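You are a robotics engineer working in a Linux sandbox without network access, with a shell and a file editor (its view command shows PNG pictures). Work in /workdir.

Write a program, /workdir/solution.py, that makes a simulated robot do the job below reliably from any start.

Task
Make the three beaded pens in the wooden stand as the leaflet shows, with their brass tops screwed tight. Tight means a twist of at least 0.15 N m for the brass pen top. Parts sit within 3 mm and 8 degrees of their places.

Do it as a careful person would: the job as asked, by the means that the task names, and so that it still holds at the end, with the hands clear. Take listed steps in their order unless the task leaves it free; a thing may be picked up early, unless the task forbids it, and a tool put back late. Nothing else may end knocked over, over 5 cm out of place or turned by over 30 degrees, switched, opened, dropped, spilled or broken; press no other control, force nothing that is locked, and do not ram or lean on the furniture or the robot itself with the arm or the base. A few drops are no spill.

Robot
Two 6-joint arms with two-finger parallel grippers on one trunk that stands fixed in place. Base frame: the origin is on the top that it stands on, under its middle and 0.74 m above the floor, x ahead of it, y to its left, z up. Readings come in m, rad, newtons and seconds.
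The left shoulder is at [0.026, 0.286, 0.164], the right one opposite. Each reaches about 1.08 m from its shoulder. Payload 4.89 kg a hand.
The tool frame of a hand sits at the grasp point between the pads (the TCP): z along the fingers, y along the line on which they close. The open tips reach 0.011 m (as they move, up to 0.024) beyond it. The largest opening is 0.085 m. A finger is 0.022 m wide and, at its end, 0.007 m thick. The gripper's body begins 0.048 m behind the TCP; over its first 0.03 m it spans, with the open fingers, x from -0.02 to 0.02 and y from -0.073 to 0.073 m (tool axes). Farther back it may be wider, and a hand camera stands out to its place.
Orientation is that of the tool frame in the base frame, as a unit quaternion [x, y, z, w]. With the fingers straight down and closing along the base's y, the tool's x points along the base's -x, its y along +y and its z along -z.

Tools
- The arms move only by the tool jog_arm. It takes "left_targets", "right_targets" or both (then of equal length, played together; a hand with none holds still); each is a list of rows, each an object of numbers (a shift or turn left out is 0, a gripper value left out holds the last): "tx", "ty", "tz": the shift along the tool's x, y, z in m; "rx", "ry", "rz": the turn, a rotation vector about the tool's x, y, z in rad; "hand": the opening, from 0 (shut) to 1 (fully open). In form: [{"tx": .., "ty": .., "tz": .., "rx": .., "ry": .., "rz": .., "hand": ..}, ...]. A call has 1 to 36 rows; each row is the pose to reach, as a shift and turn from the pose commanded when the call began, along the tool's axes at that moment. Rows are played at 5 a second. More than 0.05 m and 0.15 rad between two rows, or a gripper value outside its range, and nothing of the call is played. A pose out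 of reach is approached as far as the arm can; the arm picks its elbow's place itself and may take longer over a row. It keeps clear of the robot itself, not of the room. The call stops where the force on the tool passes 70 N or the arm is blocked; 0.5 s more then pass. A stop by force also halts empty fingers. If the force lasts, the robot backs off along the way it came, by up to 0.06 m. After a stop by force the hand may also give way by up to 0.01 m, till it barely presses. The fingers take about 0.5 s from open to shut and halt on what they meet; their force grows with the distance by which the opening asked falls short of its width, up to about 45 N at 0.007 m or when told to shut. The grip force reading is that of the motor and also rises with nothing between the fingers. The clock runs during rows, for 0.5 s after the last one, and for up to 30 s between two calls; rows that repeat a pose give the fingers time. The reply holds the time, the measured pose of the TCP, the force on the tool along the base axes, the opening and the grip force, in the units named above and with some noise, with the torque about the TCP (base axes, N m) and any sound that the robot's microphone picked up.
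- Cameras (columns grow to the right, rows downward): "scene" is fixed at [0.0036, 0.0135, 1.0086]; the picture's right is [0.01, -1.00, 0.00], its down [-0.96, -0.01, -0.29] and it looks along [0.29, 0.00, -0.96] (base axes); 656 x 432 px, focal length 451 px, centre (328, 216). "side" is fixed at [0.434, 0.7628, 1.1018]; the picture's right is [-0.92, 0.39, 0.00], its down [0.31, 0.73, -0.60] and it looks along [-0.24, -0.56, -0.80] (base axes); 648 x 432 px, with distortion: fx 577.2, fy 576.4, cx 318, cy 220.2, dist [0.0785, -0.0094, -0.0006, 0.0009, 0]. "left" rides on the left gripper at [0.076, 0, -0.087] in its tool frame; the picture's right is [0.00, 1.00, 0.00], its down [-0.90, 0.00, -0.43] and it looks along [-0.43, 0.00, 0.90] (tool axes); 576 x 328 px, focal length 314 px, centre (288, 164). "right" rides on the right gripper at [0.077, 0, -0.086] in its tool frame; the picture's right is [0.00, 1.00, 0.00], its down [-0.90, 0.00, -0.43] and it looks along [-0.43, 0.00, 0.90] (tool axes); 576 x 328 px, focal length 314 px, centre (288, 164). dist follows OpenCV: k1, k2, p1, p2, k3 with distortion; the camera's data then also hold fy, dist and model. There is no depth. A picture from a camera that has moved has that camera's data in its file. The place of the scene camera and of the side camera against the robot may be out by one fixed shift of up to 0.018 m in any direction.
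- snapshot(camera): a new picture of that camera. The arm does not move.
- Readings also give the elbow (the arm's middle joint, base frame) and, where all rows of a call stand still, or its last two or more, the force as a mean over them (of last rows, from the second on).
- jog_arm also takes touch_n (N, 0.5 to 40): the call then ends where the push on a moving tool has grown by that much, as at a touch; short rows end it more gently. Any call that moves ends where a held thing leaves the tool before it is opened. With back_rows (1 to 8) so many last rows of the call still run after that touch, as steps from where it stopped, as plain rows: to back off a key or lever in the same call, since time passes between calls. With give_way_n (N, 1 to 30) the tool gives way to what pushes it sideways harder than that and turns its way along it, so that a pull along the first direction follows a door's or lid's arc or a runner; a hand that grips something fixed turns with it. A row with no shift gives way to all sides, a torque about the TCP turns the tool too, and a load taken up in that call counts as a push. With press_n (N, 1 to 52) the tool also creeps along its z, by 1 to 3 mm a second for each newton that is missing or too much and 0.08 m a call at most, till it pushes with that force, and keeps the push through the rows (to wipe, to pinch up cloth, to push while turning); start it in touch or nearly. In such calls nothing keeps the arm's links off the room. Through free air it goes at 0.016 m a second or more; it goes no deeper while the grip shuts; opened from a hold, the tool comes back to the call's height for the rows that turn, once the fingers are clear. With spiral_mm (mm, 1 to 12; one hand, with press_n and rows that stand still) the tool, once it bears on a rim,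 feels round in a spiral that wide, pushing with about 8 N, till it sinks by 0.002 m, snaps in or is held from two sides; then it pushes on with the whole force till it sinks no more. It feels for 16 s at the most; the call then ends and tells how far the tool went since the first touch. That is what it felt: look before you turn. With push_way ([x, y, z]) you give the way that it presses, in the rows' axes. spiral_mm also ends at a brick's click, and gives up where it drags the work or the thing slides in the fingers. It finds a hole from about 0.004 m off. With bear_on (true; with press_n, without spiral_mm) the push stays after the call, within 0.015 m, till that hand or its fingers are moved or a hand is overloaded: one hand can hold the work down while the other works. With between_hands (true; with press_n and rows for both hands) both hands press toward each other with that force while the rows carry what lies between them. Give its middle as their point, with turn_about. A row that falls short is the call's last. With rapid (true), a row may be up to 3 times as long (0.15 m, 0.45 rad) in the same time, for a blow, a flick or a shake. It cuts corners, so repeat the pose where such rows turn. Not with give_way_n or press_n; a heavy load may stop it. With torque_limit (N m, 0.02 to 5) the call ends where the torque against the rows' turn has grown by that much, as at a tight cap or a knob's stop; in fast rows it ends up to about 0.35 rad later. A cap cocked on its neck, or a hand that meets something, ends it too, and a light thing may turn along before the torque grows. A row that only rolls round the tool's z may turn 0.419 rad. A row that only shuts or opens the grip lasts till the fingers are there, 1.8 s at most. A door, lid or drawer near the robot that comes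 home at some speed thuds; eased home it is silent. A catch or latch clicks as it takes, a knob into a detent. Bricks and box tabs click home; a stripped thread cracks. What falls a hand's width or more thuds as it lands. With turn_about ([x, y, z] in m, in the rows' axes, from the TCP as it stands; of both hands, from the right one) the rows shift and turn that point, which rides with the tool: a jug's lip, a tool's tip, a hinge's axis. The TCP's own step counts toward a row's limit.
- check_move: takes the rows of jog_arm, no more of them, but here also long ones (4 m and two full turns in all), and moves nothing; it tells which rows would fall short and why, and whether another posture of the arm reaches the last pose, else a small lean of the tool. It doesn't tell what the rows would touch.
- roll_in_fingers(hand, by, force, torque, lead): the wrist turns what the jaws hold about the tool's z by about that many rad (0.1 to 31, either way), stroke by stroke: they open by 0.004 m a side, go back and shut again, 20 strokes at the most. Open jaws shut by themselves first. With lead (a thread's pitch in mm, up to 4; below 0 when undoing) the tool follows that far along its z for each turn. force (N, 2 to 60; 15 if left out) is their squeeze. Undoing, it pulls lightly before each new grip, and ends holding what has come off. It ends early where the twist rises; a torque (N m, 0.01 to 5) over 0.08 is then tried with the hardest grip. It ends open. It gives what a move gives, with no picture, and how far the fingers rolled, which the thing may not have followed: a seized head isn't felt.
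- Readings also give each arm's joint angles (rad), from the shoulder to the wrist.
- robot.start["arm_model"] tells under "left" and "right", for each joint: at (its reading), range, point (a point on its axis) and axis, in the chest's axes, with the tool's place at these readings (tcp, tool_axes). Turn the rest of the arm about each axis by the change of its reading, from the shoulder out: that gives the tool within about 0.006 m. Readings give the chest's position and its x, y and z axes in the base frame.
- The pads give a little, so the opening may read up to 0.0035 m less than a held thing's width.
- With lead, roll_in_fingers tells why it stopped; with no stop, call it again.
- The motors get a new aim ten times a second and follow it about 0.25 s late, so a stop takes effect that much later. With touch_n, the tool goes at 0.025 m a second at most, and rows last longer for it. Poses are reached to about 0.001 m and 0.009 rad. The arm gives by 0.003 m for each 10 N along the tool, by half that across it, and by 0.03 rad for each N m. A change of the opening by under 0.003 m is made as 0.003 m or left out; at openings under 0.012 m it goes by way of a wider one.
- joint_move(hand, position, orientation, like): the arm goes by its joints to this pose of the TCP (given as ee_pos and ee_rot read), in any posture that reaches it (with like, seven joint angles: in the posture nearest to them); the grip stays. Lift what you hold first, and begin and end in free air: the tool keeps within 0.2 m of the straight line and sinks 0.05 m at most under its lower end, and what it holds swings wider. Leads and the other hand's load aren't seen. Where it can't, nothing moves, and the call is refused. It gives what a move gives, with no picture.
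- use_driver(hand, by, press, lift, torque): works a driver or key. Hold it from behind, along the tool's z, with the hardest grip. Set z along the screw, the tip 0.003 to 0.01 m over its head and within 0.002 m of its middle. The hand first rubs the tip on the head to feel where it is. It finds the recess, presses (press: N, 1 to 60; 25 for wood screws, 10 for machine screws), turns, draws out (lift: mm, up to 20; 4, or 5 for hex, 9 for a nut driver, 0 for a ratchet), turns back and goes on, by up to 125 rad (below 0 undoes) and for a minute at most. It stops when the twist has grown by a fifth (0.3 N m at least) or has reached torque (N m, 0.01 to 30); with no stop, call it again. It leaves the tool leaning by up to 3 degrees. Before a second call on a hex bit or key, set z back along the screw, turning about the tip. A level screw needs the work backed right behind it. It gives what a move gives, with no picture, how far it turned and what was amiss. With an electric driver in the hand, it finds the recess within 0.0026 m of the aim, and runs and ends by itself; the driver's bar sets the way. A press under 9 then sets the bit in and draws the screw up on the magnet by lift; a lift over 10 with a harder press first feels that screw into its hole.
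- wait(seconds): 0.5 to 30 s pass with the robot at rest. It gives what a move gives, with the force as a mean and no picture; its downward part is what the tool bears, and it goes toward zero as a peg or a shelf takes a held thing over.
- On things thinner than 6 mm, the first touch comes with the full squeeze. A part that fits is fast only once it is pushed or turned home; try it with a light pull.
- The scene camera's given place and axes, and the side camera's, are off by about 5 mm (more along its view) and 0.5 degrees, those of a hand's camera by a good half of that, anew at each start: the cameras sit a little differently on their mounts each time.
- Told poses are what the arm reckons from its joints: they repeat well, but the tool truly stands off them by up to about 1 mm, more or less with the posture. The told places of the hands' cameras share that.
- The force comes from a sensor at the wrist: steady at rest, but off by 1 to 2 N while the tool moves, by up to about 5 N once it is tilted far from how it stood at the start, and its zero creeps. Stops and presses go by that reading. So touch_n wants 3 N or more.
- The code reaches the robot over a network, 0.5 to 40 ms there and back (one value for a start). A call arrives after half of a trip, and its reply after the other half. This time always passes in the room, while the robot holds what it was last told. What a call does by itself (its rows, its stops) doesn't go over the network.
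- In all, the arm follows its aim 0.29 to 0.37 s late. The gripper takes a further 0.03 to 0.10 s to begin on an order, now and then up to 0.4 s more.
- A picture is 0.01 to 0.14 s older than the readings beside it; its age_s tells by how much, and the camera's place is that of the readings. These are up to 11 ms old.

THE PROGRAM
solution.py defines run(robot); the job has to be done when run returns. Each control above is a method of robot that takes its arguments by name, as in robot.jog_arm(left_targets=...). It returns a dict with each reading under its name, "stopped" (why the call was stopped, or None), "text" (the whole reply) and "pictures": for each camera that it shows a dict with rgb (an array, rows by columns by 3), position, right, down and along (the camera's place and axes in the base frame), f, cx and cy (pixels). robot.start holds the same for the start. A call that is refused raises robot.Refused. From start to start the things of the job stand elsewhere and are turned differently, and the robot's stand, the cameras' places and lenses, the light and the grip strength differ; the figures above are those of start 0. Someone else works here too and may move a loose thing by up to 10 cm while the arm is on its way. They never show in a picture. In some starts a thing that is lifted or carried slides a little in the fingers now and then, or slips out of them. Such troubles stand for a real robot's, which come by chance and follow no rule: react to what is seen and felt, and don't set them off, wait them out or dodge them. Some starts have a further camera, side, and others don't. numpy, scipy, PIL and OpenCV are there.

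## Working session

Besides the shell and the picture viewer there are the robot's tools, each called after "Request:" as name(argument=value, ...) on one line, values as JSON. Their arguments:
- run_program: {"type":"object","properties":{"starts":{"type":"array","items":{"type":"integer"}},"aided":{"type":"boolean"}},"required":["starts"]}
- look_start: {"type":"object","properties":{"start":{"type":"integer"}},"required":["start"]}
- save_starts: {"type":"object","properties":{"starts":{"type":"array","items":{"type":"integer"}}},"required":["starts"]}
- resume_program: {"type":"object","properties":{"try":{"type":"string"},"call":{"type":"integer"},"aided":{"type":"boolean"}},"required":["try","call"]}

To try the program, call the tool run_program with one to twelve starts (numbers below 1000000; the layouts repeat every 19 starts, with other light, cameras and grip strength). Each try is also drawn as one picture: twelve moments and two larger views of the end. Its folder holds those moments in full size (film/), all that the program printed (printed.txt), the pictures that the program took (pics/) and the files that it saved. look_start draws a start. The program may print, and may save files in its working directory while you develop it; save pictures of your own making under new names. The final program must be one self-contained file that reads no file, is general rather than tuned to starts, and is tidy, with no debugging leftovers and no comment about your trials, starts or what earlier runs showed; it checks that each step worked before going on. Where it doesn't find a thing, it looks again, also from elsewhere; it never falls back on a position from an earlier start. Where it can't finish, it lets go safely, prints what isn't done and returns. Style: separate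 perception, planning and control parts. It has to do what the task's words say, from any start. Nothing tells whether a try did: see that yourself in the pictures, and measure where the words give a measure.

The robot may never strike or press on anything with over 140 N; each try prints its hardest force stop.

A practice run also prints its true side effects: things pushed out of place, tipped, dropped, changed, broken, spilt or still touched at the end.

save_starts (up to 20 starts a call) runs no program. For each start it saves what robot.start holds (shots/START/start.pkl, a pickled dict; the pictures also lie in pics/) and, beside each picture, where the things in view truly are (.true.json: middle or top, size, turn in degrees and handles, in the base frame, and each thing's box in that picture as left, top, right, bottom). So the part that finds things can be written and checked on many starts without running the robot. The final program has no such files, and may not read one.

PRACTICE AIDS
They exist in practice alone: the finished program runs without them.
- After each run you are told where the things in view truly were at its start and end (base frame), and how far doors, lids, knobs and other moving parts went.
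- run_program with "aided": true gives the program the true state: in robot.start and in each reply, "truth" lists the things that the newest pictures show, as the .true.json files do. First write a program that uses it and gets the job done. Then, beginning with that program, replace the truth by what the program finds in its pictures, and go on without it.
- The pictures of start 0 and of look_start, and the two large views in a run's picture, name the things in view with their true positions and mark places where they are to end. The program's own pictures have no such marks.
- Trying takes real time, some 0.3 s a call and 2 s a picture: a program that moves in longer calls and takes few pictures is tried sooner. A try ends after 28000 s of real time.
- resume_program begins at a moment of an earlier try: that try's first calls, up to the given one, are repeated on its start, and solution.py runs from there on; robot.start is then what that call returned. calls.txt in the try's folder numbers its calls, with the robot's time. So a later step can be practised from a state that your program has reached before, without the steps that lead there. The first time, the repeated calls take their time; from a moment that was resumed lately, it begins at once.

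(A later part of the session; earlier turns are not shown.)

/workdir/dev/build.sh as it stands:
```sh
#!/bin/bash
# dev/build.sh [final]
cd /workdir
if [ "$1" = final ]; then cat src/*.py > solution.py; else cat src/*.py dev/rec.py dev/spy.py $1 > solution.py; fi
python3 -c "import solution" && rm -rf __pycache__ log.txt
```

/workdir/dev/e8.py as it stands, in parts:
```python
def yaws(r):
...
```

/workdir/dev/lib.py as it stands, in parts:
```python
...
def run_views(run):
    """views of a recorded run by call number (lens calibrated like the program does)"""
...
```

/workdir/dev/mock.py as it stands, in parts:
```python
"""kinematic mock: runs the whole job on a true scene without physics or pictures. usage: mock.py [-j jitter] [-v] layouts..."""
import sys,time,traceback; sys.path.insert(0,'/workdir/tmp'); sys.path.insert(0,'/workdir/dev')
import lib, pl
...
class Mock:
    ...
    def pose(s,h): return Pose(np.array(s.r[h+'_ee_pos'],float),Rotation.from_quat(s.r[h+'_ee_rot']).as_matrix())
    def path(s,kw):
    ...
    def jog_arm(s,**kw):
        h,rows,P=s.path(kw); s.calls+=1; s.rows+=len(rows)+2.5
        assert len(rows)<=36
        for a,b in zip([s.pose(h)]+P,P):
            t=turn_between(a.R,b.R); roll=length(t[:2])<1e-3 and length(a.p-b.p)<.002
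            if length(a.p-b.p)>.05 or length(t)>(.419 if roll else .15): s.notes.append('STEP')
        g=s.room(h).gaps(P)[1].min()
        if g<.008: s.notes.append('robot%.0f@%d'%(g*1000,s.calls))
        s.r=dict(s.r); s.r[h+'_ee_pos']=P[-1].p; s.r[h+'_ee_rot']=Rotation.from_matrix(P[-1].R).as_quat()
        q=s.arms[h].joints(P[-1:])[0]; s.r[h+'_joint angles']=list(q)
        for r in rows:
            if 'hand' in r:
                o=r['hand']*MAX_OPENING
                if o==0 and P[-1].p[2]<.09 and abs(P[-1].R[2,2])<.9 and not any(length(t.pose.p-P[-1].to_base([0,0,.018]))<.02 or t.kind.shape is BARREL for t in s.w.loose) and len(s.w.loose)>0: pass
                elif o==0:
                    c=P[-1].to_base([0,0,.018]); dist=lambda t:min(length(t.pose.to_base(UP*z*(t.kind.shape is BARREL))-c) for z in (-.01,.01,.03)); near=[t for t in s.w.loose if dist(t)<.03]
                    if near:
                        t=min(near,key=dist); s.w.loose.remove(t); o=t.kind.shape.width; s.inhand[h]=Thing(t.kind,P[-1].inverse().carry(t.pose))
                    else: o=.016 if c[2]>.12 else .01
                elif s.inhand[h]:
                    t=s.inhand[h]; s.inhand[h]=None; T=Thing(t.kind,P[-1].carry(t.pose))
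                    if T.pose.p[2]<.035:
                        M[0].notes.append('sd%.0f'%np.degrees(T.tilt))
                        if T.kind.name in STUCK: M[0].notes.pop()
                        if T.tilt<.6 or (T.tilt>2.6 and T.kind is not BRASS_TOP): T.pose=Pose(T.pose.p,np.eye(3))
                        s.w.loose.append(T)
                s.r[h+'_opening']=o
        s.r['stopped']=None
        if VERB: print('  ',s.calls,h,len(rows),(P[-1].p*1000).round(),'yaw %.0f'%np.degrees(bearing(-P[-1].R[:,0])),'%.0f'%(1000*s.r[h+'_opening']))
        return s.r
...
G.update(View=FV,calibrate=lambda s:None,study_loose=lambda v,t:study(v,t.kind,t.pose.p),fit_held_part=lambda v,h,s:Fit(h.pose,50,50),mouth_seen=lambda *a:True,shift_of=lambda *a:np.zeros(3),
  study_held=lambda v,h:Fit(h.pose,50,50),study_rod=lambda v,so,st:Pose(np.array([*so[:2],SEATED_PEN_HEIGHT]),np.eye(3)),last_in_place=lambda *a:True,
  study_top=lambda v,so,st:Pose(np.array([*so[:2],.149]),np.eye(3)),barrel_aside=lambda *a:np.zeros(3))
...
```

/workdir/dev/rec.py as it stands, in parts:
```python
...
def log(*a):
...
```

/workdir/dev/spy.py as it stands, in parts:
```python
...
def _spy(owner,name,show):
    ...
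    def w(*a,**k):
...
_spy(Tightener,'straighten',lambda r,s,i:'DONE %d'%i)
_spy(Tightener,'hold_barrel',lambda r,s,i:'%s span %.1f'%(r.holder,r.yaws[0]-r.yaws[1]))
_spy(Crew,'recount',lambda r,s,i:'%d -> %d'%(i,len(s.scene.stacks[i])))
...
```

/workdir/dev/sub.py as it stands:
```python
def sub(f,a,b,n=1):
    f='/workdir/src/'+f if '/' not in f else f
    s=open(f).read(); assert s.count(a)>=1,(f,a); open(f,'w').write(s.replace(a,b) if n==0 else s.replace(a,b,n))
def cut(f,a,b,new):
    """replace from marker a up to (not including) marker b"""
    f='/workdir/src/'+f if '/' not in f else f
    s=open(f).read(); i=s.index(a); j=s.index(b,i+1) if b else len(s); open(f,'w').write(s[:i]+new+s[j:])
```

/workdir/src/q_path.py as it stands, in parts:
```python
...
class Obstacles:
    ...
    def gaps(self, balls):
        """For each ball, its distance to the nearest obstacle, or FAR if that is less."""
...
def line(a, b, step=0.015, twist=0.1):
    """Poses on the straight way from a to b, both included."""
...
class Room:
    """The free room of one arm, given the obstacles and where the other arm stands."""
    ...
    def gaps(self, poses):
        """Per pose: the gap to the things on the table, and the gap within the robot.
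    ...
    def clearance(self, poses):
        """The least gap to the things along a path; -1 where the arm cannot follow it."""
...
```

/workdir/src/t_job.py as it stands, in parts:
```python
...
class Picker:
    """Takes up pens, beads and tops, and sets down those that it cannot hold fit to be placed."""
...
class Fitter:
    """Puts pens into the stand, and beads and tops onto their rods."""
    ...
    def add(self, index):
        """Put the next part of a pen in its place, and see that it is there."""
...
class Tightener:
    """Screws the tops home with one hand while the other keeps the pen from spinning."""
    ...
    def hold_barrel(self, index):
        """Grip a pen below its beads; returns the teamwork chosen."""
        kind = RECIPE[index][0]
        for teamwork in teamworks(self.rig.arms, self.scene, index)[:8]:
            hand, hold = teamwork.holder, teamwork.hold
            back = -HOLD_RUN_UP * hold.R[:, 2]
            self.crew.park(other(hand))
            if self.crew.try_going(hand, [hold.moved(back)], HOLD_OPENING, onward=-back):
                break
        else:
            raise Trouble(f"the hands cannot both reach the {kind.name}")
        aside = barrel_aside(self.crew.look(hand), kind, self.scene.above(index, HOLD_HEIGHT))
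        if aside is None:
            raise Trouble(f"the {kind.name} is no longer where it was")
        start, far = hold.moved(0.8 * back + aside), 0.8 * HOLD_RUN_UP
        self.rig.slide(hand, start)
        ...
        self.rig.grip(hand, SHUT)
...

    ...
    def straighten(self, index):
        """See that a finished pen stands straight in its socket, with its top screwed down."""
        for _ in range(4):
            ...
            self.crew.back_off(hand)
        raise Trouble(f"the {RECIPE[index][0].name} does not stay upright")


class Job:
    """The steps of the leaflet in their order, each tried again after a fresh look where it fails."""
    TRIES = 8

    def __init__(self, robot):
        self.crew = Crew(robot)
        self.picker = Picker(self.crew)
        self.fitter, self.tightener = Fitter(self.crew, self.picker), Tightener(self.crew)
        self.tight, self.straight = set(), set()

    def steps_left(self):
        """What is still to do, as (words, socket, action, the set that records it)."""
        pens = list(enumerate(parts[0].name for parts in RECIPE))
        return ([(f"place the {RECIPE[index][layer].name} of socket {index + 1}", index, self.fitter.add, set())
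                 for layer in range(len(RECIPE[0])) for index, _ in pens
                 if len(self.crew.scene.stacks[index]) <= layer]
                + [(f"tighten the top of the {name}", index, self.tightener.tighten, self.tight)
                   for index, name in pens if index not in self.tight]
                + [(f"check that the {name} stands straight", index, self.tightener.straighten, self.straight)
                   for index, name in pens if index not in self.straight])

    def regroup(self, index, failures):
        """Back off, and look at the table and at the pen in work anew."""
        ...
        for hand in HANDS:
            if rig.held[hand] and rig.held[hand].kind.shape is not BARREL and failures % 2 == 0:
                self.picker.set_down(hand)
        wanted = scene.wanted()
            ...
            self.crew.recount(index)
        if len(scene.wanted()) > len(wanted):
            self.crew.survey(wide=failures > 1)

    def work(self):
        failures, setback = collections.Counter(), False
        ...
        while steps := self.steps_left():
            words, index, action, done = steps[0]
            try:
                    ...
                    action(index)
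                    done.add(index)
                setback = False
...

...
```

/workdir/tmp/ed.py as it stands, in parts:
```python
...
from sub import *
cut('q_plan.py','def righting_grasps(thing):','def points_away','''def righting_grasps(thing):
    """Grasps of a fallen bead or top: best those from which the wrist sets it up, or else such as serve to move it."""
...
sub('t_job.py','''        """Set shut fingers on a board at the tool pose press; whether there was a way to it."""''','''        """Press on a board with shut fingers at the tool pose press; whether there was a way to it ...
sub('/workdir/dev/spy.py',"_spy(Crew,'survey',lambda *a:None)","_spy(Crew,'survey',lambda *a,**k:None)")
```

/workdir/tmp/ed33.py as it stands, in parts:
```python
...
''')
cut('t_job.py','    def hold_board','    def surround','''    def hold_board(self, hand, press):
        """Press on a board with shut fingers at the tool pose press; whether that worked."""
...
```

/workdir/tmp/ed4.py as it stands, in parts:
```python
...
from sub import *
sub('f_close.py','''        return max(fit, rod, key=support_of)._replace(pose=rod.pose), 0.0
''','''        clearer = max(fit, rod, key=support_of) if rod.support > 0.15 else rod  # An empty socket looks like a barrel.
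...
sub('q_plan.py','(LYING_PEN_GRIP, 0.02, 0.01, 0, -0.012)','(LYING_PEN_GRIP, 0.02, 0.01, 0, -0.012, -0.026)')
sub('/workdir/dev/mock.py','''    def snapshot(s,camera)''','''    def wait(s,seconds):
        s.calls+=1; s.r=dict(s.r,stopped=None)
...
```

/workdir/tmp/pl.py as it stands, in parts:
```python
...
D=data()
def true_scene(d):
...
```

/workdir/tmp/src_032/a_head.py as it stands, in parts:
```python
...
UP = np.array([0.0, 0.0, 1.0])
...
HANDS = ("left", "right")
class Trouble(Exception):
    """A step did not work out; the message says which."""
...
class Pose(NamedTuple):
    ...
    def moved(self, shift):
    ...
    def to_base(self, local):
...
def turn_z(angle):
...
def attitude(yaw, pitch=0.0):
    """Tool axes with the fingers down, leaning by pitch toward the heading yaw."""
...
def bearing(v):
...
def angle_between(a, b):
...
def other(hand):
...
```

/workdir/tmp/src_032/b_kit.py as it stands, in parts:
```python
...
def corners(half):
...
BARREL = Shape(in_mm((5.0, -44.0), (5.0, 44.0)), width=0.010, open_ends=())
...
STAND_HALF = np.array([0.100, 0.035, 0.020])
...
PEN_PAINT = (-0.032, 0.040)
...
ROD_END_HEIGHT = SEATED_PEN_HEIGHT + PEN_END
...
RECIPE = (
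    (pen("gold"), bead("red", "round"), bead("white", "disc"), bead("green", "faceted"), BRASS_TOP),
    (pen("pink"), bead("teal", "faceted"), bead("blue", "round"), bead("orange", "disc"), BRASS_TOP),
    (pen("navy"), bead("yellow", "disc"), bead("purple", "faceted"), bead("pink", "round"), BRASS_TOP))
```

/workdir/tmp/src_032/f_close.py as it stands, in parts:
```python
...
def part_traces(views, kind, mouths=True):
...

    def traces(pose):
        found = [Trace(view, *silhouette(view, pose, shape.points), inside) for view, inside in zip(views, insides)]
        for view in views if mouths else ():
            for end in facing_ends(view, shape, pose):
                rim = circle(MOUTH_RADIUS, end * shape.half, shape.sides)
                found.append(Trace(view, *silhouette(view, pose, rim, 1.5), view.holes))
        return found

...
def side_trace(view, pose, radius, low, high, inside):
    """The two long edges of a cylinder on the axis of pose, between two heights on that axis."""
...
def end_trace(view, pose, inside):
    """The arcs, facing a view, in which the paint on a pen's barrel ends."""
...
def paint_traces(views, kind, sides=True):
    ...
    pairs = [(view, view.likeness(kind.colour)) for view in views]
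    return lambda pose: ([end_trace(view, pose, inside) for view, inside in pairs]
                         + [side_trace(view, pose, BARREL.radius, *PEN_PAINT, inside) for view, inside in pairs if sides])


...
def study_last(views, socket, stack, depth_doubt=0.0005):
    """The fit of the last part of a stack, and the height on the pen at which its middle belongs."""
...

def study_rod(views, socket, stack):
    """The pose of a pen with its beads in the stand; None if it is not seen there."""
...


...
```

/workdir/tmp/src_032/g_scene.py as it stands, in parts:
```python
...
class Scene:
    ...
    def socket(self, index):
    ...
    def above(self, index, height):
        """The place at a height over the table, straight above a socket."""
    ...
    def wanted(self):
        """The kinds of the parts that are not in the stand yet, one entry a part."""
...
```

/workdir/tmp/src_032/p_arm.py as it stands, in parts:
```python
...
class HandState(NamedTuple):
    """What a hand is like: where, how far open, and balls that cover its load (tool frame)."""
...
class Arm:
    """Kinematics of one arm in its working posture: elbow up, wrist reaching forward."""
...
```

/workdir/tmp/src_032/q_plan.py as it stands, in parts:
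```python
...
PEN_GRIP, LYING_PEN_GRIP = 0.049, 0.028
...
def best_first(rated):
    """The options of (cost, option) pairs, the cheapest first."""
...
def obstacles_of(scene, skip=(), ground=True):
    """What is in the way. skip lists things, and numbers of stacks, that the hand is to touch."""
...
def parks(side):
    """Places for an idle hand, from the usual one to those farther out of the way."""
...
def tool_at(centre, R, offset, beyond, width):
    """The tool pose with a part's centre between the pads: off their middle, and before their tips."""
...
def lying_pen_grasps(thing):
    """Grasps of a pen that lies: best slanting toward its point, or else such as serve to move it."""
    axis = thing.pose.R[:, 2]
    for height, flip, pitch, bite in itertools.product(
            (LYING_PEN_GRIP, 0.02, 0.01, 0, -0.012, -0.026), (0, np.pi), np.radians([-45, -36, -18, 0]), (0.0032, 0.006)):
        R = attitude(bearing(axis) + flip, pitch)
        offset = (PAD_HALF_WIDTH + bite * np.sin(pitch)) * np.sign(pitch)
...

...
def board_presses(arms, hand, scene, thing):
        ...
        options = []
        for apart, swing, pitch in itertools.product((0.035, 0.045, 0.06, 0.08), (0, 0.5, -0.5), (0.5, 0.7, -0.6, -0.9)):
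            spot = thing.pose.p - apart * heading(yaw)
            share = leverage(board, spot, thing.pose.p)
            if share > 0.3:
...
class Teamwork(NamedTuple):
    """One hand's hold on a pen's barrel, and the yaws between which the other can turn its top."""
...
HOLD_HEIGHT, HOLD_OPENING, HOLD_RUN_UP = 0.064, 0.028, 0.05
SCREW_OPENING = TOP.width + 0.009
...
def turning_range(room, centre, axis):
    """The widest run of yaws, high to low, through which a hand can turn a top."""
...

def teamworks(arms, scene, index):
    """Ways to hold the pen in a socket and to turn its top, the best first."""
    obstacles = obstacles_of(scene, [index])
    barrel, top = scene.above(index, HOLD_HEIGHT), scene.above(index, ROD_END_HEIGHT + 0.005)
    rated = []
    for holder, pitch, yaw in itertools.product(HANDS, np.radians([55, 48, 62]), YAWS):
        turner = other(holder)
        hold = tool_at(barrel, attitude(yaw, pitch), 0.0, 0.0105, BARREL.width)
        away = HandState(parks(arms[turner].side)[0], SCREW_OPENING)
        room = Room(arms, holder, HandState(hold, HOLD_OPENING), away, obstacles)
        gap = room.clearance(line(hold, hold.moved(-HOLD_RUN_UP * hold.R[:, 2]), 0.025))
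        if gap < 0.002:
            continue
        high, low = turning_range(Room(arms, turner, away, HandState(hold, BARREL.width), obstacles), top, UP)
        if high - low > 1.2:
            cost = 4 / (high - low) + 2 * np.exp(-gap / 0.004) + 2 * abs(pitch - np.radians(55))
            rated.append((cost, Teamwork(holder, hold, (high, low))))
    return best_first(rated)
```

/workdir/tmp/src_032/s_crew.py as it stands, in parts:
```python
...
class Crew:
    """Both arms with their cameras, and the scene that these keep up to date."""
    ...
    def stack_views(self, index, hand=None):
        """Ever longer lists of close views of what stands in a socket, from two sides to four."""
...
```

```bash
cd /workdir; cat > tmp/ed34.py <<'EOF'
import sys; sys.path.insert(0,'/workdir/dev')
from sub import *
sub('f_close.py','''    return lambda pose: ([end_trace(view, pose, inside) for view, inside in pairs]
                         + [side_trace(view, pose, BARREL.radius, *PEN_PAINT, inside) for view, inside in pairs if sides])
''','''
    def traces(pose):
        flanks = [side_trace(view, pose, BARREL.radius, *PEN_PAINT, inside) for view, inside in pairs if sides]
        return [end_trace(view, pose, inside) for view, inside in pairs] + flanks

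    return traces
''')
sub('q_plan.py','''    axis = thing.pose.R[:, 2]
    for height, flip, pitch, bite in itertools.product(
            (LYING_PEN_GRIP, 0.02, 0.01, 0, -0.012, -0.026), (0, np.pi), np.radians([-45, -36, -18, 0]), (0.0032, 0.006)):
''','''    axis, heights = thing.pose.R[:, 2], (LYING_PEN_GRIP, 0.02, 0.01, 0, -0.012, -0.026)
    for height, flip, pitch, bite in itertools.product(
            heights, (0, np.pi), np.radians([-45, -36, -18, 0]), (0.0032, 0.006)):
''')
sub('q_plan.py','''        for apart, swing, pitch in itertools.product((0.035, 0.045, 0.06, 0.08), (0, 0.5, -0.5), (0.5, 0.7, -0.6, -0.9)):
''','''        for apart, swing, pitch in itertools.product(
                (0.035, 0.045, 0.06, 0.08), (0, 0.5, -0.5), (0.5, 0.7, -0.6, -0.9)):
''')
sub('t_job.py','''            if rig.held[hand] and rig.held[hand].kind.shape is not BARREL and failures % 2 == 0:
''','''            if rig.held[hand] and failures % (4 if rig.held[hand].kind.shape is BARREL else 2) == 0:
''')
sub('t_job.py','''        if len(scene.wanted()) > len(wanted):
            self.crew.survey''','''        if len(scene.wanted()) > len(wanted):
            self.tight.discard(index)
            self.straight.discard(index)
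            self.crew.survey''')
EOF
python3 tmp/ed34.py; awk 'length>120{print FILENAME": "FNR}' src/*.py; dev/build.sh
for r in runs/025_start10 runs/025_start8; do tail -22 $r/log.txt | cut -c1-170; done; ls runs | grep -E "^02[345]"
(for k in 0 1 2 3 4 5 6 7 8 9; do OMP_NUM_THREADS=1 python3 dev/mock.py $k; done > tmp/mockA.txt 2>&1 &) 
```

```text
  #611 t995 wring 0.195
  #617 t1008 tighten DONE 1
  #624 t1022 barrel_aside [-0.1 0.3 -0.0]
  #626 t1026 feel_along right went 40.3 of 40.0 z 69.8 off [0.7 -0.2] F [-1.5, -1.6, -0.2] 
  #627 t1028 hold_barrel right span 5.8
  #633 t1040 fit_stand [311.1 9.1 0.0] tilt 0.0 sup 0.44 hits 157 d[0.3 -0.0 0.0]
  #633 t1040 study_last brass top n2 [296.6 -53.6 149.6] tilt 0.0 sup 0.92 hits 45 ERR[0.6 0.4 0.6] ttilt 0
  #637 t1049 feel_along left went 30.0 of 30.0 z 167.6 off [0.3 -0.3] F [0.5, 0.6, -0.6] 
  #669 t1122 spin stopped (span 5.8) z 163.7
  #686 t1143 wring 0.169
  #703 t1163 wring 0.180
  #709 t1174 tighten DONE 2
  #719 t1188 fit_stand [310.6 8.6 0.0] tilt 0.0 sup 0.55 hits 187 d[-0.5 -0.5 0.0]
  #719 t1188 study_last brass top n2 [325.6 72.7 145.3] tilt 0.0 sup 0.81 hits 58 ERR[0.6 -0.3 0.3] ttilt 0
  #719 t1188 straighten DONE 0
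  #725 t1194 fit_stand [310.2 8.9 0.0] tilt 0.0 sup 0.48 hits 217 d[-0.5 0.3 0.0]
  #725 t1194 study_last brass top n2 [309.9 9.5 145.4] tilt 0.0 sup 0.86 hits 62 ERR[-0.1 0.5 0.4] ttilt 0
  #725 t1194 straighten DONE 1
  #733 t1208 fit_stand [309.7 8.7 0.0] tilt 0.0 sup 0.45 hits 189 d[-0.4 -0.2 0.0]
  #733 t1208 study_last brass top n2 [295.6 -53.7 143.5] tilt 0.0 sup 0.73 hits 53 ERR[0.6 0.3 -1.5] ttilt 0
  #733 t1208 straighten DONE 2
END calls 735 t 1212
  #640 t1074 wring 0.180
  #657 t1096 wring 0.184
  #663 t1107 tighten DONE 1
  #666 t1110 barrel_aside [0.1 -0.5 -0.0]
  #668 t1115 feel_along right went 40.0 of 40.0 z 70.4 off [0.2 -0.2] F [0.9, 2.8, -0.1] 
  #669 t1116 hold_barrel right span 5.8
  #676 t1129 fit_stand [302.4 -8.4 0.0] tilt 0.0 sup 0.42 hits 159 d[0.0 -0.5 0.0]
  #676 t1129 study_last brass top n2 [303.0 -73.5 149.2] tilt 0.0 sup 0.90 hits 48 ERR[-0.0 0.5 0.2] ttilt 0
  #680 t1138 feel_along left went 30.5 of 30.0 z 166.6 off [-0.2 -0.1] F [-1.2, 1.1, 0.6] 
  #712 t1212 spin stopped (span 5.8) z 163.2
  #729 t1235 wring 0.185
  #735 t1247 tighten DONE 2
  #745 t1262 fit_stand [301.4 -8.9 0.0] tilt 0.0 sup 0.58 hits 188 d[-1.0 -0.5 0.0]
  #745 t1262 study_last brass top n2 [301.5 56.7 144.7] tilt 0.0 sup 0.90 hits 66 ERR[-0.5 -0.3 -0.3] ttilt 0
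  #745 t1262 straighten DONE 0
  #751 t1267 fit_stand [301.5 -8.7 0.0] tilt 0.0 sup 0.50 hits 222 d[0.1 0.2 0.0]
  #751 t1267 study_last brass top n2 [301.1 -8.3 144.8] tilt 0.0 sup 0.86 hits 64 ERR[0.1 -0.3 -0.2] ttilt 0
  #751 t1267 straighten DONE 1
  #759 t1278 fit_stand [302.7 -8.4 0.0] tilt 0.0 sup 0.57 hits 190 d[1.2 0.2 0.0]
  #759 t1278 study_last brass top n2 [302.9 -73.6 145.1] tilt 0.0 sup 0.80 hits 61 ERR[0.9 0.4 0.1] ttilt 0
  #759 t1278 straighten DONE 2
END calls 761 t 1283
023_start13
023_start16
023_start2
023_start4
024_start0
024_start1
024_start14
024_start16
024_start17
024_start18
024_start2
024_start3
024_start4
024_start5
024_start7
024_start9
025_start0
025_start10
025_start11
025_start12
025_start13
025_start15
025_start20
025_start22
025_start24
025_start35
025_start6
025_start8
```

```bash
cd /workdir; cat > tmp/fs.py <<'EOF'
import sys,re; sys.path.insert(0,'/workdir/dev')
from lib import *
for run in sys.argv[1:]:
    L=open('/workdir/runs/%s/log.txt'%run).read().split('\n')
    if not any('straighten DONE' in l for l in L): continue
    V=run_views(run); out=[]
    for k,l in enumerate(L):
        m=re.search(r'#(\d+) t\d+ straighten DONE (\d)',l)
        if not m: continue
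        n,i=int(m[1]),int(m[2])
        top=np.array(re.search(r'\[([^\]]*)\]',L[k-1])[1].split(),float)/1000
        nums=[j for j in V.numbers if j<=n][-2:]
        vs=[V[j] for j in nums]; so=np.array([*top[:2],.041])
        s=[]
        for c in (4,3,2):
            f,h=study_last(vs,so,RECIPE[i][:c]); s.append('%.2f/%d'%(f.support,f.hits))
        out.append(' '.join(s))
    print(run,' | '.join(out),flush=True)
EOF
OMP_NUM_THREADS=1 python3 tmp/fs.py $(ls runs | grep -E "^02[345]")
```

```text
023_start13 0.56/49 0.54/47 0.09/5 | 0.67/62 0.21/12 0.50/38 | 0.44/27 0.57/45 0.43/34
024_start14 0.64/57 0.49/43 0.04/2 | 0.53/50 0.18/11 0.43/33 | 0.36/24 0.45/36 0.42/34
024_start17 0.58/50 0.52/44 0.12/7 | 0.61/56 0.21/13 0.53/40 | 0.45/28 0.61/48 0.38/30
024_start18 0.63/52 0.55/45 0.01/0 | 0.62/57 0.17/10 0.48/36 | 0.42/26 0.52/41 0.44/35
024_start2 0.49/43 0.43/37 0.05/2 | 0.66/61 0.20/12 0.48/36 | 0.43/28 0.54/43 0.37/29
024_start3 0.62/55 0.49/43 0.00/0 | 0.56/53 0.16/9 0.42/32 | 0.41/27 0.51/41 0.48/39
024_start4 0.63/56 0.46/40 0.02/1 | 0.53/49 0.22/13 0.53/41 | 0.43/28 0.52/42 0.35/28
024_start7 0.57/48 0.49/42 0.13/7 | 0.64/59 0.22/13 0.45/34 | 0.40/26 0.56/45 0.39/31
024_start9 0.60/50 0.50/42 0.01/0 | 0.63/56 0.19/11 0.48/35 | 0.44/27 0.58/44 0.33/26
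025_start10 0.53/45 0.52/44 0.11/6 | 0.63/56 0.21/12 0.48/35 | 0.33/21 0.51/40 0.30/24
025_start12 0.60/51 0.47/40 0.00/0 | 0.63/57 0.25/15 0.53/40 | 0.42/27 0.59/47 0.44/35
025_start15 0.60/51 0.44/38 0.07/3 | 0.60/55 0.20/12 0.45/34 | 0.42/26 0.58/46 0.23/18
025_start20 0.64/57 0.51/45 0.08/4 | 0.59/56 0.24/14 0.40/31 | 0.43/28 0.50/40 0.35/28
025_start22 0.64/56 0.51/44 0.01/0 | 0.55/50 0.19/12 0.48/36 | 0.42/27 0.53/42 0.45/36
025_start24 0.60/51 0.47/39 0.08/4 | 0.65/58 0.23/13 0.51/37 | 0.41/26 0.52/41 0.38/30
025_start8 0.17/15 0.19/16 0.00/0 | 0.59/55 0.19/11 0.50/37 | 0.42/27 0.54/44 0.36/29
```

```bash
cd /workdir; cat > tmp/ed35.py <<'EOF'
import sys; sys.path.insert(0,'/workdir/dev')
from sub import *
sub('f_close.py','''def study_rod(views''','''def beads_in_place(views, socket, stack):
    """Whether the uppermost bead of a finished pen, half hidden by the top, sits as high as the others hold it."""
    return study_last(views, socket, stack[:-1])[0].support > 0.25


def study_rod(views''')
sub('t_job.py','''        """See that a finished pen stands straight in its socket, with its top screwed down."""''','''        """See that a finished pen stands straight in its socket."""''')
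sub('t_job.py','''        raise Trouble(f"the {RECIPE[index][0].name} does not stay upright")
''','''        raise Trouble(f"the {RECIPE[index][0].name} does not stay upright")

    def confirm(self, index):
        """See that a finished pen has kept its beads."""
        sights = self.crew.stack_views(index)
        if not any(beads_in_place(views[-3:], self.scene.socket(index), RECIPE[index]) for views in sights):
            raise Trouble(f"a bead is missing from the {RECIPE[index][0].name}")
''')
cut('t_job.py','class Job:','    def regroup','''class Job:
    """The steps of the leaflet in their order, each tried again after a fresh look where it fails."""
    TRIES = 8

    def __init__(self, robot):
        self.crew = Crew(robot)
        self.picker = Picker(self.crew)
        self.fitter, self.tightener = Fitter(self.crew, self.picker), Tightener(self.crew)
        self.done = [set() for _ in RECIPE]

    def steps_left(self):
        """What is still to do, as (words, socket, action)."""
        placings = [(f"place the {parts[layer].name} of socket {index + 1}", index, self.fitter.add)
                    for layer in range(len(RECIPE[0])) for index, parts in enumerate(RECIPE)
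                    if len(self.crew.scene.stacks[index]) <= layer]
        finishes = {"tighten the top of": self.tightener.tighten, "straighten": self.tightener.straighten,
                    "check the beads of": self.tightener.confirm}
        return placings + [(f"{verb} the {parts[0].name}", index, action) for verb, action in finishes.items()
                           for index, parts in enumerate(RECIPE) if action not in self.done[index]]

''')
sub('t_job.py','''            self.tight.discard(index)
            self.straight.discard(index)
''','''            self.done[index].clear()
''')
sub('t_job.py','words, index, action, done = steps[0]','words, index, action = steps[0]')
sub('t_job.py','done.add(index)','self.done[index].add(action)')
sub('/workdir/dev/mock.py','last_in_place=lambda *a:True,','last_in_place=lambda *a:True,beads_in_place=lambda *a:True,')
sub('/workdir/dev/mock.py',"        s.r['stopped']=None\n","        s.r['stopped']=None; s.r[h+'_contact_force']=[0,0,kw.get('press_n',0)]\n")
sub('/workdir/dev/spy.py',"_spy(Tightener,'hold_barrel'","_spy(Tightener,'confirm',lambda r,s,i:'DONE %d'%i)\n_spy(Tightener,'hold_barrel'")
EOF
sleep 400; cat tmp/mockA.txt
```

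```text
0 calls 572 pics 126 t 759 no 7 cpu 55 s5.8 s1.3 D++ D+ s1.3 D+
1 calls 558 pics 126 t 733 no 0 cpu 54 s5.8 s5.8 s5.8
2 calls 605 pics 130 t 829 no 8 cpu 46 sd15 D+ s5.8 s5.0 s5.8
3 calls 615 pics 134 t 813 no 8 cpu 51 D+ D+ sd91 sd10 s5.5 s5.5 D++ s5.8
4 calls 596 pics 130 t 817 no 0 cpu 60 D+ sd156 D+ s5.8 s5.8 s5.8
5 calls 604 pics 130 t 868 no 0 cpu 67 D+ D+ D+ sd4 D+ s5.8 s5.8 s5.8
6 calls 619 pics 126 t 813 no 14 cpu 55 P P P P P P P P [no hand can take the red round bead@167] D++ s4.7 s5.5 s5.8
7 calls 604 pics 126 t 780 no 16 cpu 44 P P P P P [no hand can take the brass top@468] s4.7 s4.7 s5.8
```

```bash
cd /workdir; sleep 100; cat tmp/mockA.txt | tail -2; python3 tmp/ed35.py; dev/build.sh; cat tmp/pl.py | head -40; cat > tmp/tw.py <<'EOF'
import sys; sys.path.insert(0,'/workdir/tmp'); sys.path.insert(0,'/workdir/dev')
import lib, pl
from lib import *
for k in range(19):
    d=pl.D[k]; d['k']=k; w=pl.true_scene(d); w.loose=[]; w.stacks=[list(p) for p in RECIPE]
    arms={h:Arm(h,d['start']) for h in HANDS}; s=''
    for m in (0,.012,.022):
        Room.HOUSING_MARGIN=m; s+=' | '
        for i in range(3):
            t=teamworks(arms,w,i)
            s+=' %d:%s'%(len(t),'%s%.1f/%.0f'%(t[0].holder[0],t[0].yaws[0]-t[0].yaws[1],np.degrees(angle_between(t[0].hold.R[:,2],-UP))) if t else '-')
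    print(k,(w.stand.p[:2]*1000).round(),s,flush=True)
EOF
OMP_NUM_THREADS=1 python3 tmp/tw.py
```

```text
8 calls 565 pics 126 t 724 no 16 cpu 45 s5.8 s4.7 s4.7
9 calls 595 pics 130 t 789 no 12 cpu 50 D+ D+ sd8 D+ D++ s5.8 s5.8 s4.7
import sys,time; sys.path.insert(0,'dev')
from lib import *
np.set_printoptions(suppress=True,precision=1,linewidth=170)
D=data()
def true_scene(d):
    import os
    f='tmp/scene%s.pkl'%d['k']
    if not os.path.exists(f):
        sc=Scene(); sc.take_in(survey_views(d))
        pickle.dump((tuple(sc.leaflet),tuple(sc.stand),[(tuple(b.pose),b.pegs,b.holders) for b in sc.boards]),open(f,'wb'))
    l,s,bs=pickle.load(open(f,'rb')); sc=Scene(); sc.leaflet=Pose(*l); sc.stand=Pose(*s); sc.boards=[Board(Pose(*p),a,b) for p,a,b in bs]
    for n,t in d['T'].items():
        if 'stand' in n: continue
        K=kind_of(n); c=np.array(t['centre']); tilt=t['tilt'] if K is BRASS_TOP else min(t['tilt'],180-t['tilt'])
        if K.shape is BARREL: c[2]=.052
        th=Thing(K,Pose(c,turn_z(np.radians(t['yaw']+90))@turn([0,np.radians(tilt),0]))); sc.settle(th); sc.loose.append(th)
    return sc
if __name__=='__main__':
  for k in sorted(D):
    d=D[k]; d['k']=k; sc=true_scene(d); arms={h:Arm(h,d['start']) for h in HANDS}; s='%2d '%k; t0=time.time()
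    order=[(i,RECIPE[i][0]) for i in range(3)]+[(i,RECIPE[i][1][l]) for l in range(3) for i in range(3)]+[(i,BRASS_TOP) for i in range(3)]
    for i,K in order:
        th=[t for t in sc.loose if t.kind==K][0]; G=clear_grasps(sc,th); best=(99,'--')
        for h in HANDS:
          for j,pk in enumerate(parks(arms[other(h)].side)):
            for g in G:
                if g.cost+j*.3>=best[0]: break
                room=Room(arms,h,HandState(g.pose,g.opening),HandState(pk,.03),obstacles_of(sc,[th]))
                if room.clearance(line(g.pose,g.pose.moved(g.back)))>.0003: best=(g.cost+j*.3,h[0]+str(j),g,h,room); break
        s+='%s%s%.1f'%(best[1],'' if th.upright else '*',best[0])
        sc.loose.remove(th)
        if len(best)>2 and th.upright:
            _,_,g,h,room=best; held=Thing(K,g.pose.inverse().carry(th.pose))
            z=.052 if K.shape is BARREL else .052+stack_height(sc.stacks[i][1:])+K.shape.half
            room=Room(arms,h,HandState(g.pose,K.shape.width+.007),HandState(parks(arms[other(h)].side)[0],.03),obstacles_of(sc,[i]))
            n=len(placing_yaws(room,held,sc.socket(i)*[1,1,0]+z*UP,.08,g.pose))
            if n<6: s+='(%d)'%n
        s+=' '; sc.stacks[i].append(K)
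    for i in range(3):
        T=teamworks(arms,sc,i); s+='| %d'%len(T)+(' %s %.1f'%(T[0].holder[0],T[0].yaws[0]-T[0].yaws[1]) if T else '')
0 [209. -41.]  |  11:l5.8/62 2:l1.6/55 12:r5.8/62 |  10:l5.8/62 2:l1.6/55 12:r5.8/62 |  8:l5.8/62 1:r1.6/55 8:r5.8/62
1 [284.  -8.]  |  4:l5.8/62 4:l5.8/62 14:l5.8/62 |  4:l5.8/62 4:l5.8/62 14:l5.8/62 |  4:l5.8/62 4:l5.8/62 13:l5.8/62
2 [253. -51.]  |  10:l5.8/62 3:r6.0/62 3:r5.8/62 |  9:l5.8/62 3:r6.0/62 3:r5.8/62 |  9:l5.8/62 3:r6.0/62 3:r5.8/62
3 [249.  10.]  |  11:l5.8/62 5:l5.8/62 13:r5.8/62 |  10:l5.8/62 5:l5.8/62 12:r5.8/62 |  10:l5.8/62 3:l5.8/62 12:r5.8/62
4 [192.  16.]  |  6:r5.8/62 5:r5.8/62 13:l5.8/62 |  6:r5.8/62 5:r5.8/62 12:l5.8/62 |  6:r5.8/62 5:r5.8/62 10:l5.8/62
5 [243. -31.]  |  4:l5.8/62 4:l5.8/62 6:l6.0/62 |  4:l5.8/62 4:l5.8/62 6:l6.0/62 |  4:l5.8/62 4:l5.8/62 6:r5.8/62
6 [336. -25.]  |  14:l5.8/62 7:l5.8/62 13:l5.8/62 |  14:l5.8/62 7:l5.8/62 12:l5.8/62 |  14:r5.8/62 5:l5.8/62 11:l5.8/62
7 [308.  -7.]  |  9:r5.8/62 4:r5.8/62 16:l5.8/62 |  9:r5.8/62 4:r5.8/62 16:l5.8/62 |  9:r5.8/62 4:r5.8/62 16:l5.8/62
8 [303.  -9.]  |  9:l5.8/62 3:r5.8/62 11:r5.8/62 |  9:l5.8/62 3:r5.8/62 10:r5.8/62 |  8:l5.8/62 3:r5.8/62 9:r5.8/62
9 [328.  -1.]  |  14:l5.8/62 4:l5.8/62 11:r5.8/62 |  14:l5.8/62 4:l5.8/62 11:r5.8/62 |  13:l5.8/62 4:l5.8/62 10:r5.8/62
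10 [312.   9.]  |  13:l5.8/62 3:l5.8/62 12:r5.8/62 |  13:l5.8/62 3:l5.8/62 12:r5.8/62 |  13:l5.8/62 3:l5.8/62 11:r5.8/62
11 [342. -93.]  |  8:r5.8/62 3:r5.8/62 20:l5.8/62 |  7:r5.8/62 3:r5.8/62 20:l5.8/62 |  6:r5.8/62 3:r5.8/62 20:l5.8/62
12 [ 250. -140.]  |  8:l6.0/62 5:l5.8/62 13:l5.8/62 |  8:r5.8/62 5:l5.8/62 13:l5.8/62 |  7:r5.8/62 4:l5.8/62 13:l5.8/62
13 [373.  -6.]  |  14:l5.8/62 7:l5.8/62 16:r5.8/62 |  14:l5.8/62 7:l5.8/62 16:r5.8/62 |  13:l5.8/62 7:l5.8/62 16:r5.8/62
14 [296.  91.]  |  10:l5.8/62 4:l5.8/62 15:l5.8/62 |  10:l5.8/62 4:l5.8/62 15:l5.8/62 |  9:l5.8/62 4:l5.8/62 15:l5.8/62
15 [295. -71.]  |  13:l5.8/62 3:r5.8/62 6:r6.0/62 |  13:l5.8/62 3:r5.8/62 6:r6.0/62 |  13:l5.8/62 2:r5.8/62 5:r6.0/62
16 [195. -32.]  |  2:l5.8/62 4:l5.8/62 9:r6.0/62 |  2:l5.8/62 4:l5.8/62 9:r6.0/62 |  2:l5.8/62 4:l5.8/62 9:r6.0/62
17 [353. -13.]  |  14:l5.8/62 5:l5.8/62 12:l5.8/62 |  14:l5.8/62 5:l5.8/62 12:l5.8/62 |  14:l5.8/62 4:l5.8/62 12:l5.8/62
18 [322. -55.]  |  12:l5.8/62 6:l5.8/62 9:l5.8/62 |  12:l5.8/62 6:l5.8/62 9:l5.8/62 |  11:l5.8/62 4:l5.8/62 8:r5.8/62
```

```bash
cd /workdir; grep -n "def confirm\|def beads_in_place\|HOUSING_MARGIN\|def hangs_free" src/*.py; ps aux | grep -c "mock.py"
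```

```text
src/f_close.py:251:def beads_in_place(views, socket, stack):
src/g_scene.py:152:    def confirm_stand(self, views):
src/q_path.py:60:    HOUSING_MARGIN = 0.022
src/q_path.py:77:        housings = outer + [0, 0, 0, self.HOUSING_MARGIN]
src/t_job.py:82:    def hangs_free(self, hand, idle):
src/t_job.py:377:    def confirm(self, index):
1
```

```bash
cd /workdir; cat > tmp/tw2.py <<'EOF'
import sys; sys.path.insert(0,'/workdir/tmp'); sys.path.insert(0,'/workdir/dev')
import lib, pl
from lib import *
for k in range(19):
    d=pl.D[k]; d['k']=k; w=pl.true_scene(d)
    print(k,(w.stand.p[:2]*1000).round(),'yaw %.0f'%np.degrees(bearing(w.stand.R[:,0])),'leaflet',(w.leaflet.p[:2]*1000).round(),'boards',[(b.pose.p[:2]*1000).round() for b in w.boards])
k=0;d=pl.D[k]; w=pl.true_scene(d); w.loose=[]; w.stacks=[list(p) for p in RECIPE]; arms={h:Arm(h,d['start']) for h in HANDS}
scene=w; index=1
obstacles = obstacles_of(scene, [index])
barrel, top = scene.above(index, HOLD_HEIGHT), scene.above(index, ROD_END_HEIGHT + 0.005)
for holder, pitch, yaw in itertools.product(HANDS, np.radians([40,48,55, 62,70,78]), np.arange(48)*np.pi/24):
    turner = other(holder)
    hold = tool_at(barrel, attitude(yaw, pitch), 0.0, 0.0105, BARREL.width)
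    away = HandState(parks(arms[turner].side)[0], SCREW_OPENING)
    room = Room(arms, holder, HandState(hold, HOLD_OPENING), away, obstacles)
    P=line(hold, hold.moved(-HOLD_RUN_UP * hold.R[:, 2]), 0.025)
    th,ro=room.gaps(P)
    if th.min()>0 and ro.min()>0:
        high, low = turning_range(Room(arms, turner, away, HandState(hold, BARREL.width), obstacles), top, UP)
        print(holder,'%.0f %.0f things %.1f robot %.1f span %.1f'%(np.degrees(pitch),np.degrees(yaw),1000*th.min(),1000*ro.min(),high-low))
EOF
OMP_NUM_THREADS=1 python3 tmp/tw2.py
```

```text
0 [209. -41.] yaw -100 leaflet [410. -24.] boards [array([ 250., -291.]), array([249., 232.])]
1 [284.  -8.] yaw -4 leaflet [506.  70.] boards [array([ 350., -190.]), array([349., 331.])]
2 [253. -51.] yaw -70 leaflet [399. -62.] boards [array([ 250., -291.]), array([249., 253.])]
3 [249.  10.] yaw -106 leaflet [445.  19.] boards [array([ 300., -240.]), array([300., 279.])]
4 [192.  16.] yaw 43 leaflet [405.  68.] boards [array([ 250., -240.]), array([249., 280.])]
5 [243. -31.] yaw -38 leaflet [398.  66.] boards [array([ 249., -241.]), array([250., 279.])]
6 [336. -25.] yaw 55 leaflet [506. -17.] boards [array([ 350., -290.]), array([347., 232.])]
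7 [308.  -7.] yaw 99 leaflet [507.  -5.] boards [array([ 349., -242.]), array([349., 280.])]
8 [303.  -9.] yaw -90 leaflet [466. -64.] boards [array([ 300., -291.]), array([299., 230.])]
9 [328.  -1.] yaw -93 leaflet [494.  23.] boards [array([ 351., -240.]), array([349., 280.])]
10 [312.   9.] yaw -103 leaflet [499.  39.] boards [array([ 349., -239.]), array([354., 273.])]
11 [342. -93.] yaw 90 leaflet [ 509. -109.] boards [array([ 351., -340.]), array([350., 180.])]
12 [ 250. -140.] yaw 149 leaflet [ 410. -112.] boards [array([ 250., -341.]), array([250., 180.])]
13 [373.  -6.] yaw -102 leaflet [506.  37.] boards [array([ 350., -241.]), array([350., 279.])]
14 [296.  91.] yaw -95 leaflet [466. 123.] boards [array([ 299., -141.]), array([299., 379.])]
15 [295. -71.] yaw -74 leaflet [465. -89.] boards [array([ 300., -340.]), array([300., 180.])]
16 [195. -32.] yaw -19 leaflet [359.  43.] boards [array([ 199., -240.]), array([199., 279.])]
17 [353. -13.] yaw 56 leaflet [496. -28.] boards [array([ 350., -241.]), array([353., 300.])]
18 [322. -55.] yaw -129 leaflet [445. -42.] boards [array([ 299., -292.]), array([300., 229.])]
left 40 165 things 2.6 robot 60.0 span 0.0
left 40 172 things 4.8 robot 60.0 span 0.0
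left 48 158 things 0.2 robot 60.0 span 0.0
left 48 165 things 6.4 robot 60.0 span 0.5
left 48 172 things 7.8 robot 60.0 span 0.3
left 48 180 things 2.6 robot 60.0 span 0.5
right 40 165 things 2.6 robot 60.0 span 0.0
right 40 172 things 4.8 robot 60.0 span 0.0
right 48 158 things 0.2 robot 60.0 span 0.3
right 48 165 things 6.4 robot 60.0 span 0.5
right 48 172 things 7.8 robot 60.0 span 0.3
right 48 180 things 2.6 robot 60.0 span 0.5
right 55 158 things 3.6 robot 60.0 span 1.3
right 55 165 things 2.9 robot 60.0 span 1.6
```

```bash
cd /workdir; cat > tmp/ed36.py <<'EOF'
import sys; sys.path.insert(0,'/workdir/dev')
from sub import *
cut('q_plan.py','def teamworks',None,'''def teamworks(arms, scene, index):
    """Ways to hold the pen in a socket and to turn its top, the best first."""
    obstacles = obstacles_of(scene, [index])
    barrel, top = scene.above(index, HOLD_HEIGHT), scene.above(index, ROD_END_HEIGHT + 0.005)
    yaws = bearing(scene.stand.R[:, 0]) + np.arange(48) * np.pi / 24
    rated = []
    for holder, pitch, yaw in itertools.product(HANDS, np.radians([48, 52, 55, 58, 62]), yaws):
        turner = other(holder)
        hold = tool_at(barrel, attitude(yaw, pitch), 0.0, 0.0105, BARREL.width)
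        away = HandState(parks(arms[turner].side)[0], SCREW_OPENING)
        room = Room(arms, holder, HandState(hold, HOLD_OPENING), away, obstacles)
        gap = room.clearance(line(hold, hold.moved(-HOLD_RUN_UP * hold.R[:, 2]), 0.025))
        if gap < 0.001:
            continue
        high, low = turning_range(Room(arms, turner, away, HandState(hold, BARREL.width), obstacles), top, UP)
        if high - low > 1.0:
            cost = 4 / (high - low) + 2 * np.exp(-gap / 0.004) + 2 * abs(pitch - np.radians(55))
            rated.append((cost, Teamwork(holder, hold, (high, low))))
    return best_first(rated)


''')
EOF
python3 tmp/ed36.py; cat > tmp/tw3.py <<'EOF'
import sys,time; sys.path.insert(0,'/workdir/tmp'); sys.path.insert(0,'/workdir/dev')
import lib, pl
from lib import *
rng=np.random.default_rng(int(sys.argv[1]))
def show(t): return ' %d:%s'%(len(t),'%s%.1f/%.0f'%(t[0].holder[0],t[0].yaws[0]-t[0].yaws[1],np.degrees(angle_between(t[0].hold.R[:,2],-UP))) if t else '-')
for n in range(int(sys.argv[2])):
    k=0 if sys.argv[1]=='0' else int(rng.integers(19))
    d=pl.D[k]; d['k']=k; w=pl.true_scene(d); w.loose=[]; w.stacks=[list(p) for p in RECIPE]
    arms={h:Arm(h,d['start']) for h in HANDS}
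    if sys.argv[1]=='0':
        w.leaflet=Pose(w.leaflet.p+rng.normal(0,.005,3)*[1,1,0],turn_z(rng.normal(0,.02))@w.leaflet.R); w.stand=w.stand.moved(rng.normal(0,.002,3)*[1,1,0])
    else:
        w.stand=Pose(w.stand.p+rng.uniform(-.02,.02,3)*[1,1,0],turn_z(rng.uniform(0,7)))
        if (w.stand.to_base(corners(STAND_HALF))[:,0]).max()>w.leaflet.p[0]-.02: continue
    t0=time.time(); s=''.join(show(teamworks(arms,w,i)) for i in ((1,) if sys.argv[1]=='0' else range(3)))
    print(k,(w.stand.p[:2]*1000).round(),'yaw %.0f'%np.degrees(bearing(w.stand.R[:,0])),'leaf %.0f'%(1000*w.leaflet.p[0]),s,'%.1fs'%(time.time()-t0),flush=True)
EOF
OMP_NUM_THREADS=1 python3 tmp/tw3.py 0 12 > tmp/o1.txt & OMP_NUM_THREADS=1 python3 tmp/tw3.py 1 45 > tmp/o2.txt; wait; cat tmp/o1.txt tmp/o2.txt
```

```text
0 [208. -40.] yaw -100 leaf 410  10:r5.8/58 3.1s
0 [210. -46.] yaw -100 leaf 415  16:r5.8/58 3.5s
0 [210. -39.] yaw -100 leaf 404  7:r1.6/55 2.9s
0 [210. -43.] yaw -100 leaf 417  17:r5.8/58 3.3s
0 [209. -40.] yaw -100 leaf 408  8:r1.6/55 3.2s
0 [212. -44.] yaw -100 leaf 412  9:r5.8/58 2.9s
0 [212. -37.] yaw -100 leaf 417  15:r5.8/58 3.0s
0 [211. -44.] yaw -100 leaf 416  16:r5.8/58 3.0s
0 [209. -44.] yaw -100 leaf 412  13:r5.8/58 2.9s
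0 [212. -40.] yaw -100 leaf 407  8:r1.6/55 2.9s
0 [213. -44.] yaw -100 leaf 410  7:r1.6/55 3.2s
0 [208. -42.] yaw -100 leaf 415  17:r5.8/58 5.8s
8 [321. -23.] yaw 125 leaf 466  27:r5.8/58 16:r5.8/58 62:l5.8/58 13.2s
9 [325.  12.] yaw -140 leaf 494  41:l5.8/58 19:r5.8/58 60:l5.8/58 13.0s
1 [294.  -6.] yaw -44 leaf 506  50:l5.8/58 24:l5.8/58 46:l5.8/58 14.6s
0 [202. -43.] yaw 162 leaf 410  45:r6.0/58 14:l5.8/58 7:l5.8/58 10.7s
17 [344.  -3.] yaw -165 leaf 496  52:l6.0/58 34:l5.8/58 52:l5.8/58 15.2s
3 [268.  28.] yaw -143 leaf 445  36:l5.8/58 17:r5.8/58 34:r5.8/58 11.9s
17 [340.   6.] yaw 46 leaf 496  65:l5.8/58 23:l5.8/58 42:l5.8/58 14.0s
5 [248. -20.] yaw 8 leaf 398  3:r5.8/62 12:l5.8/62 45:l5.8/58 11.6s
8 [304. -10.] yaw -103 leaf 466  43:l5.8/58 10:l5.8/58 43:r5.8/58 12.9s
0 [224. -37.] yaw -23 leaf 410  11:l5.8/58 17:l5.8/58 38:l5.8/58 7.2s
11 [343. -83.] yaw -31 leaf 509  73:l5.8/58 17:l5.8/58 40:l5.8/58 9.8s
9 [335.  11.] yaw -38 leaf 494  62:l5.8/58 29:l5.8/58 48:l5.8/58 9.5s
6 [319. -11.] yaw -8 leaf 506  38:l5.8/58 27:l5.8/58 62:l5.8/58 9.4s
3 [248.   1.] yaw -101 leaf 445  53:l5.8/58 13:l5.8/62 57:r5.8/58 7.6s
4 [206.   7.] yaw -104 leaf 405  43:l5.8/58 13:r5.8/58 41:r5.8/58 7.5s
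6 [333. -22.] yaw -90 leaf 506  62:l5.8/58 21:r5.8/58 46:r5.8/58 9.4s
16 [212. -19.] yaw -95 leaf 359  25:l5.8/58 0:- 29:r5.8/58 5.9s
5 [254. -42.] yaw 25 leaf 398  18:r5.8/58 22:l5.8/58 44:l5.8/58 7.6s
4 [205.   2.] yaw 127 leaf 405  31:l5.8/58 18:l5.8/58 32:l5.8/58 10.0s
0 [197. -45.] yaw 105 leaf 410  44:r5.8/58 20:l5.8/58 52:l5.8/58 10.8s
13 [370. -22.] yaw 153 leaf 506  38:l5.8/58 32:l5.8/58 75:l5.8/58 10.6s
0 [216. -44.] yaw -106 leaf 410  42:l5.8/58 9:r5.8/58 44:r5.8/58 8.0s
13 [386. -13.] yaw 79 leaf 506  70:r5.8/58 30:l5.8/58 72:l5.8/58 10.3s
14 [285.  81.] yaw 103 leaf 466  59:r5.8/58 6:l5.8/62 48:l5.8/58 8.6s
1 [290.  -9.] yaw -23 leaf 506  33:l5.8/58 18:l5.8/58 57:l5.8/58 10.0s
7 [317. -12.] yaw 147 leaf 507  40:l5.8/58 19:l5.8/58 51:l5.8/58 9.1s
2 [241. -60.] yaw 126 leaf 399  18:r5.8/58 14:l5.8/58 31:l5.8/58 6.7s
2 [256. -32.] yaw -43 leaf 399  31:l5.8/58 14:l5.8/58 20:r5.8/58 7.2s
13 [377.  10.] yaw -159 leaf 506  44:l5.8/58 34:l5.8/58 79:l5.8/58 13.9s
14 [279.  91.] yaw 53 leaf 466  60:l5.8/58 14:r5.8/58 35:l5.8/58 8.2s
17 [365. -21.] yaw -149 leaf 496  48:l5.8/58 32:l5.8/58 67:l5.8/58 12.2s
9 [314.  18.] yaw 118 leaf 494  39:r5.8/58 27:l5.8/58 65:l5.8/58 11.6s
12 [ 235. -130.] yaw 157 leaf 410  36:l5.8/58 18:l5.8/58 38:l5.8/58 8.9s
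16 [184. -19.] yaw 31 leaf 359  10:r5.8/58 14:r5.8/58 29:l5.8/58 8.4s
0 [217. -40.] yaw 159 leaf 410  41:l5.8/58 17:l5.8/58 10:l5.8/58 7.1s
11 [ 360. -105.] yaw -56 leaf 509  97:l6.0/58 5:l5.8/58 24:r5.8/58 11.3s
15 [301. -76.] yaw -158 leaf 465  56:l5.8/58 36:l5.8/58 49:l5.8/58 9.8s
6 [317. -25.] yaw 114 leaf 506  34:r5.8/58 25:l5.8/58 75:l5.8/58 9.2s
9 [326. -12.] yaw 7 leaf 494  42:l5.8/58 34:l5.8/58 55:r6.0/58 9.7s
14 [288. 111.] yaw -19 leaf 466  41:l5.8/58 36:l5.8/58 58:r5.8/58 9.1s
4 [204.  21.] yaw -55 leaf 405  41:l5.8/58 20:l5.8/58 38:r5.8/58 7.5s
11 [323. -95.] yaw -169 leaf 509  61:l5.8/58 33:l5.8/58 51:l5.8/58 11.5s
15 [284. -68.] yaw -42 leaf 465  49:l5.8/58 16:l5.8/58 33:l5.8/58 8.3s
```

```bash
cd /workdir; python3 - <<'EOF'
import sys; sys.path.insert(0,'/workdir/dev')
from sub import *
sub('q_plan.py','2 * abs(pitch - np.radians(55))','2 * (np.radians(62) - pitch)')
sub('t_job.py','teamworks(self.rig.arms, self.scene, index)[:8]','teamworks(self.rig.arms, self.scene, index)[:24]')
EOF
dev/build.sh
(for k in 0 2 4 6 7 8 10 12 14; do OMP_NUM_THREADS=1 python3 dev/mock.py $k; done > tmp/mockA.txt 2>&1 & for k in 1 3 5 9 11 13 15 16 17 18; do OMP_NUM_THREADS=1 python3 dev/mock.py $k; done > tmp/mockB.txt 2>&1; wait); cat tmp/mockA.txt tmp/mockB.txt
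```

```text
Still running in the background as job /tmp/bash_jobs.1000/ed46f18e0b33 (pid 11370).
```

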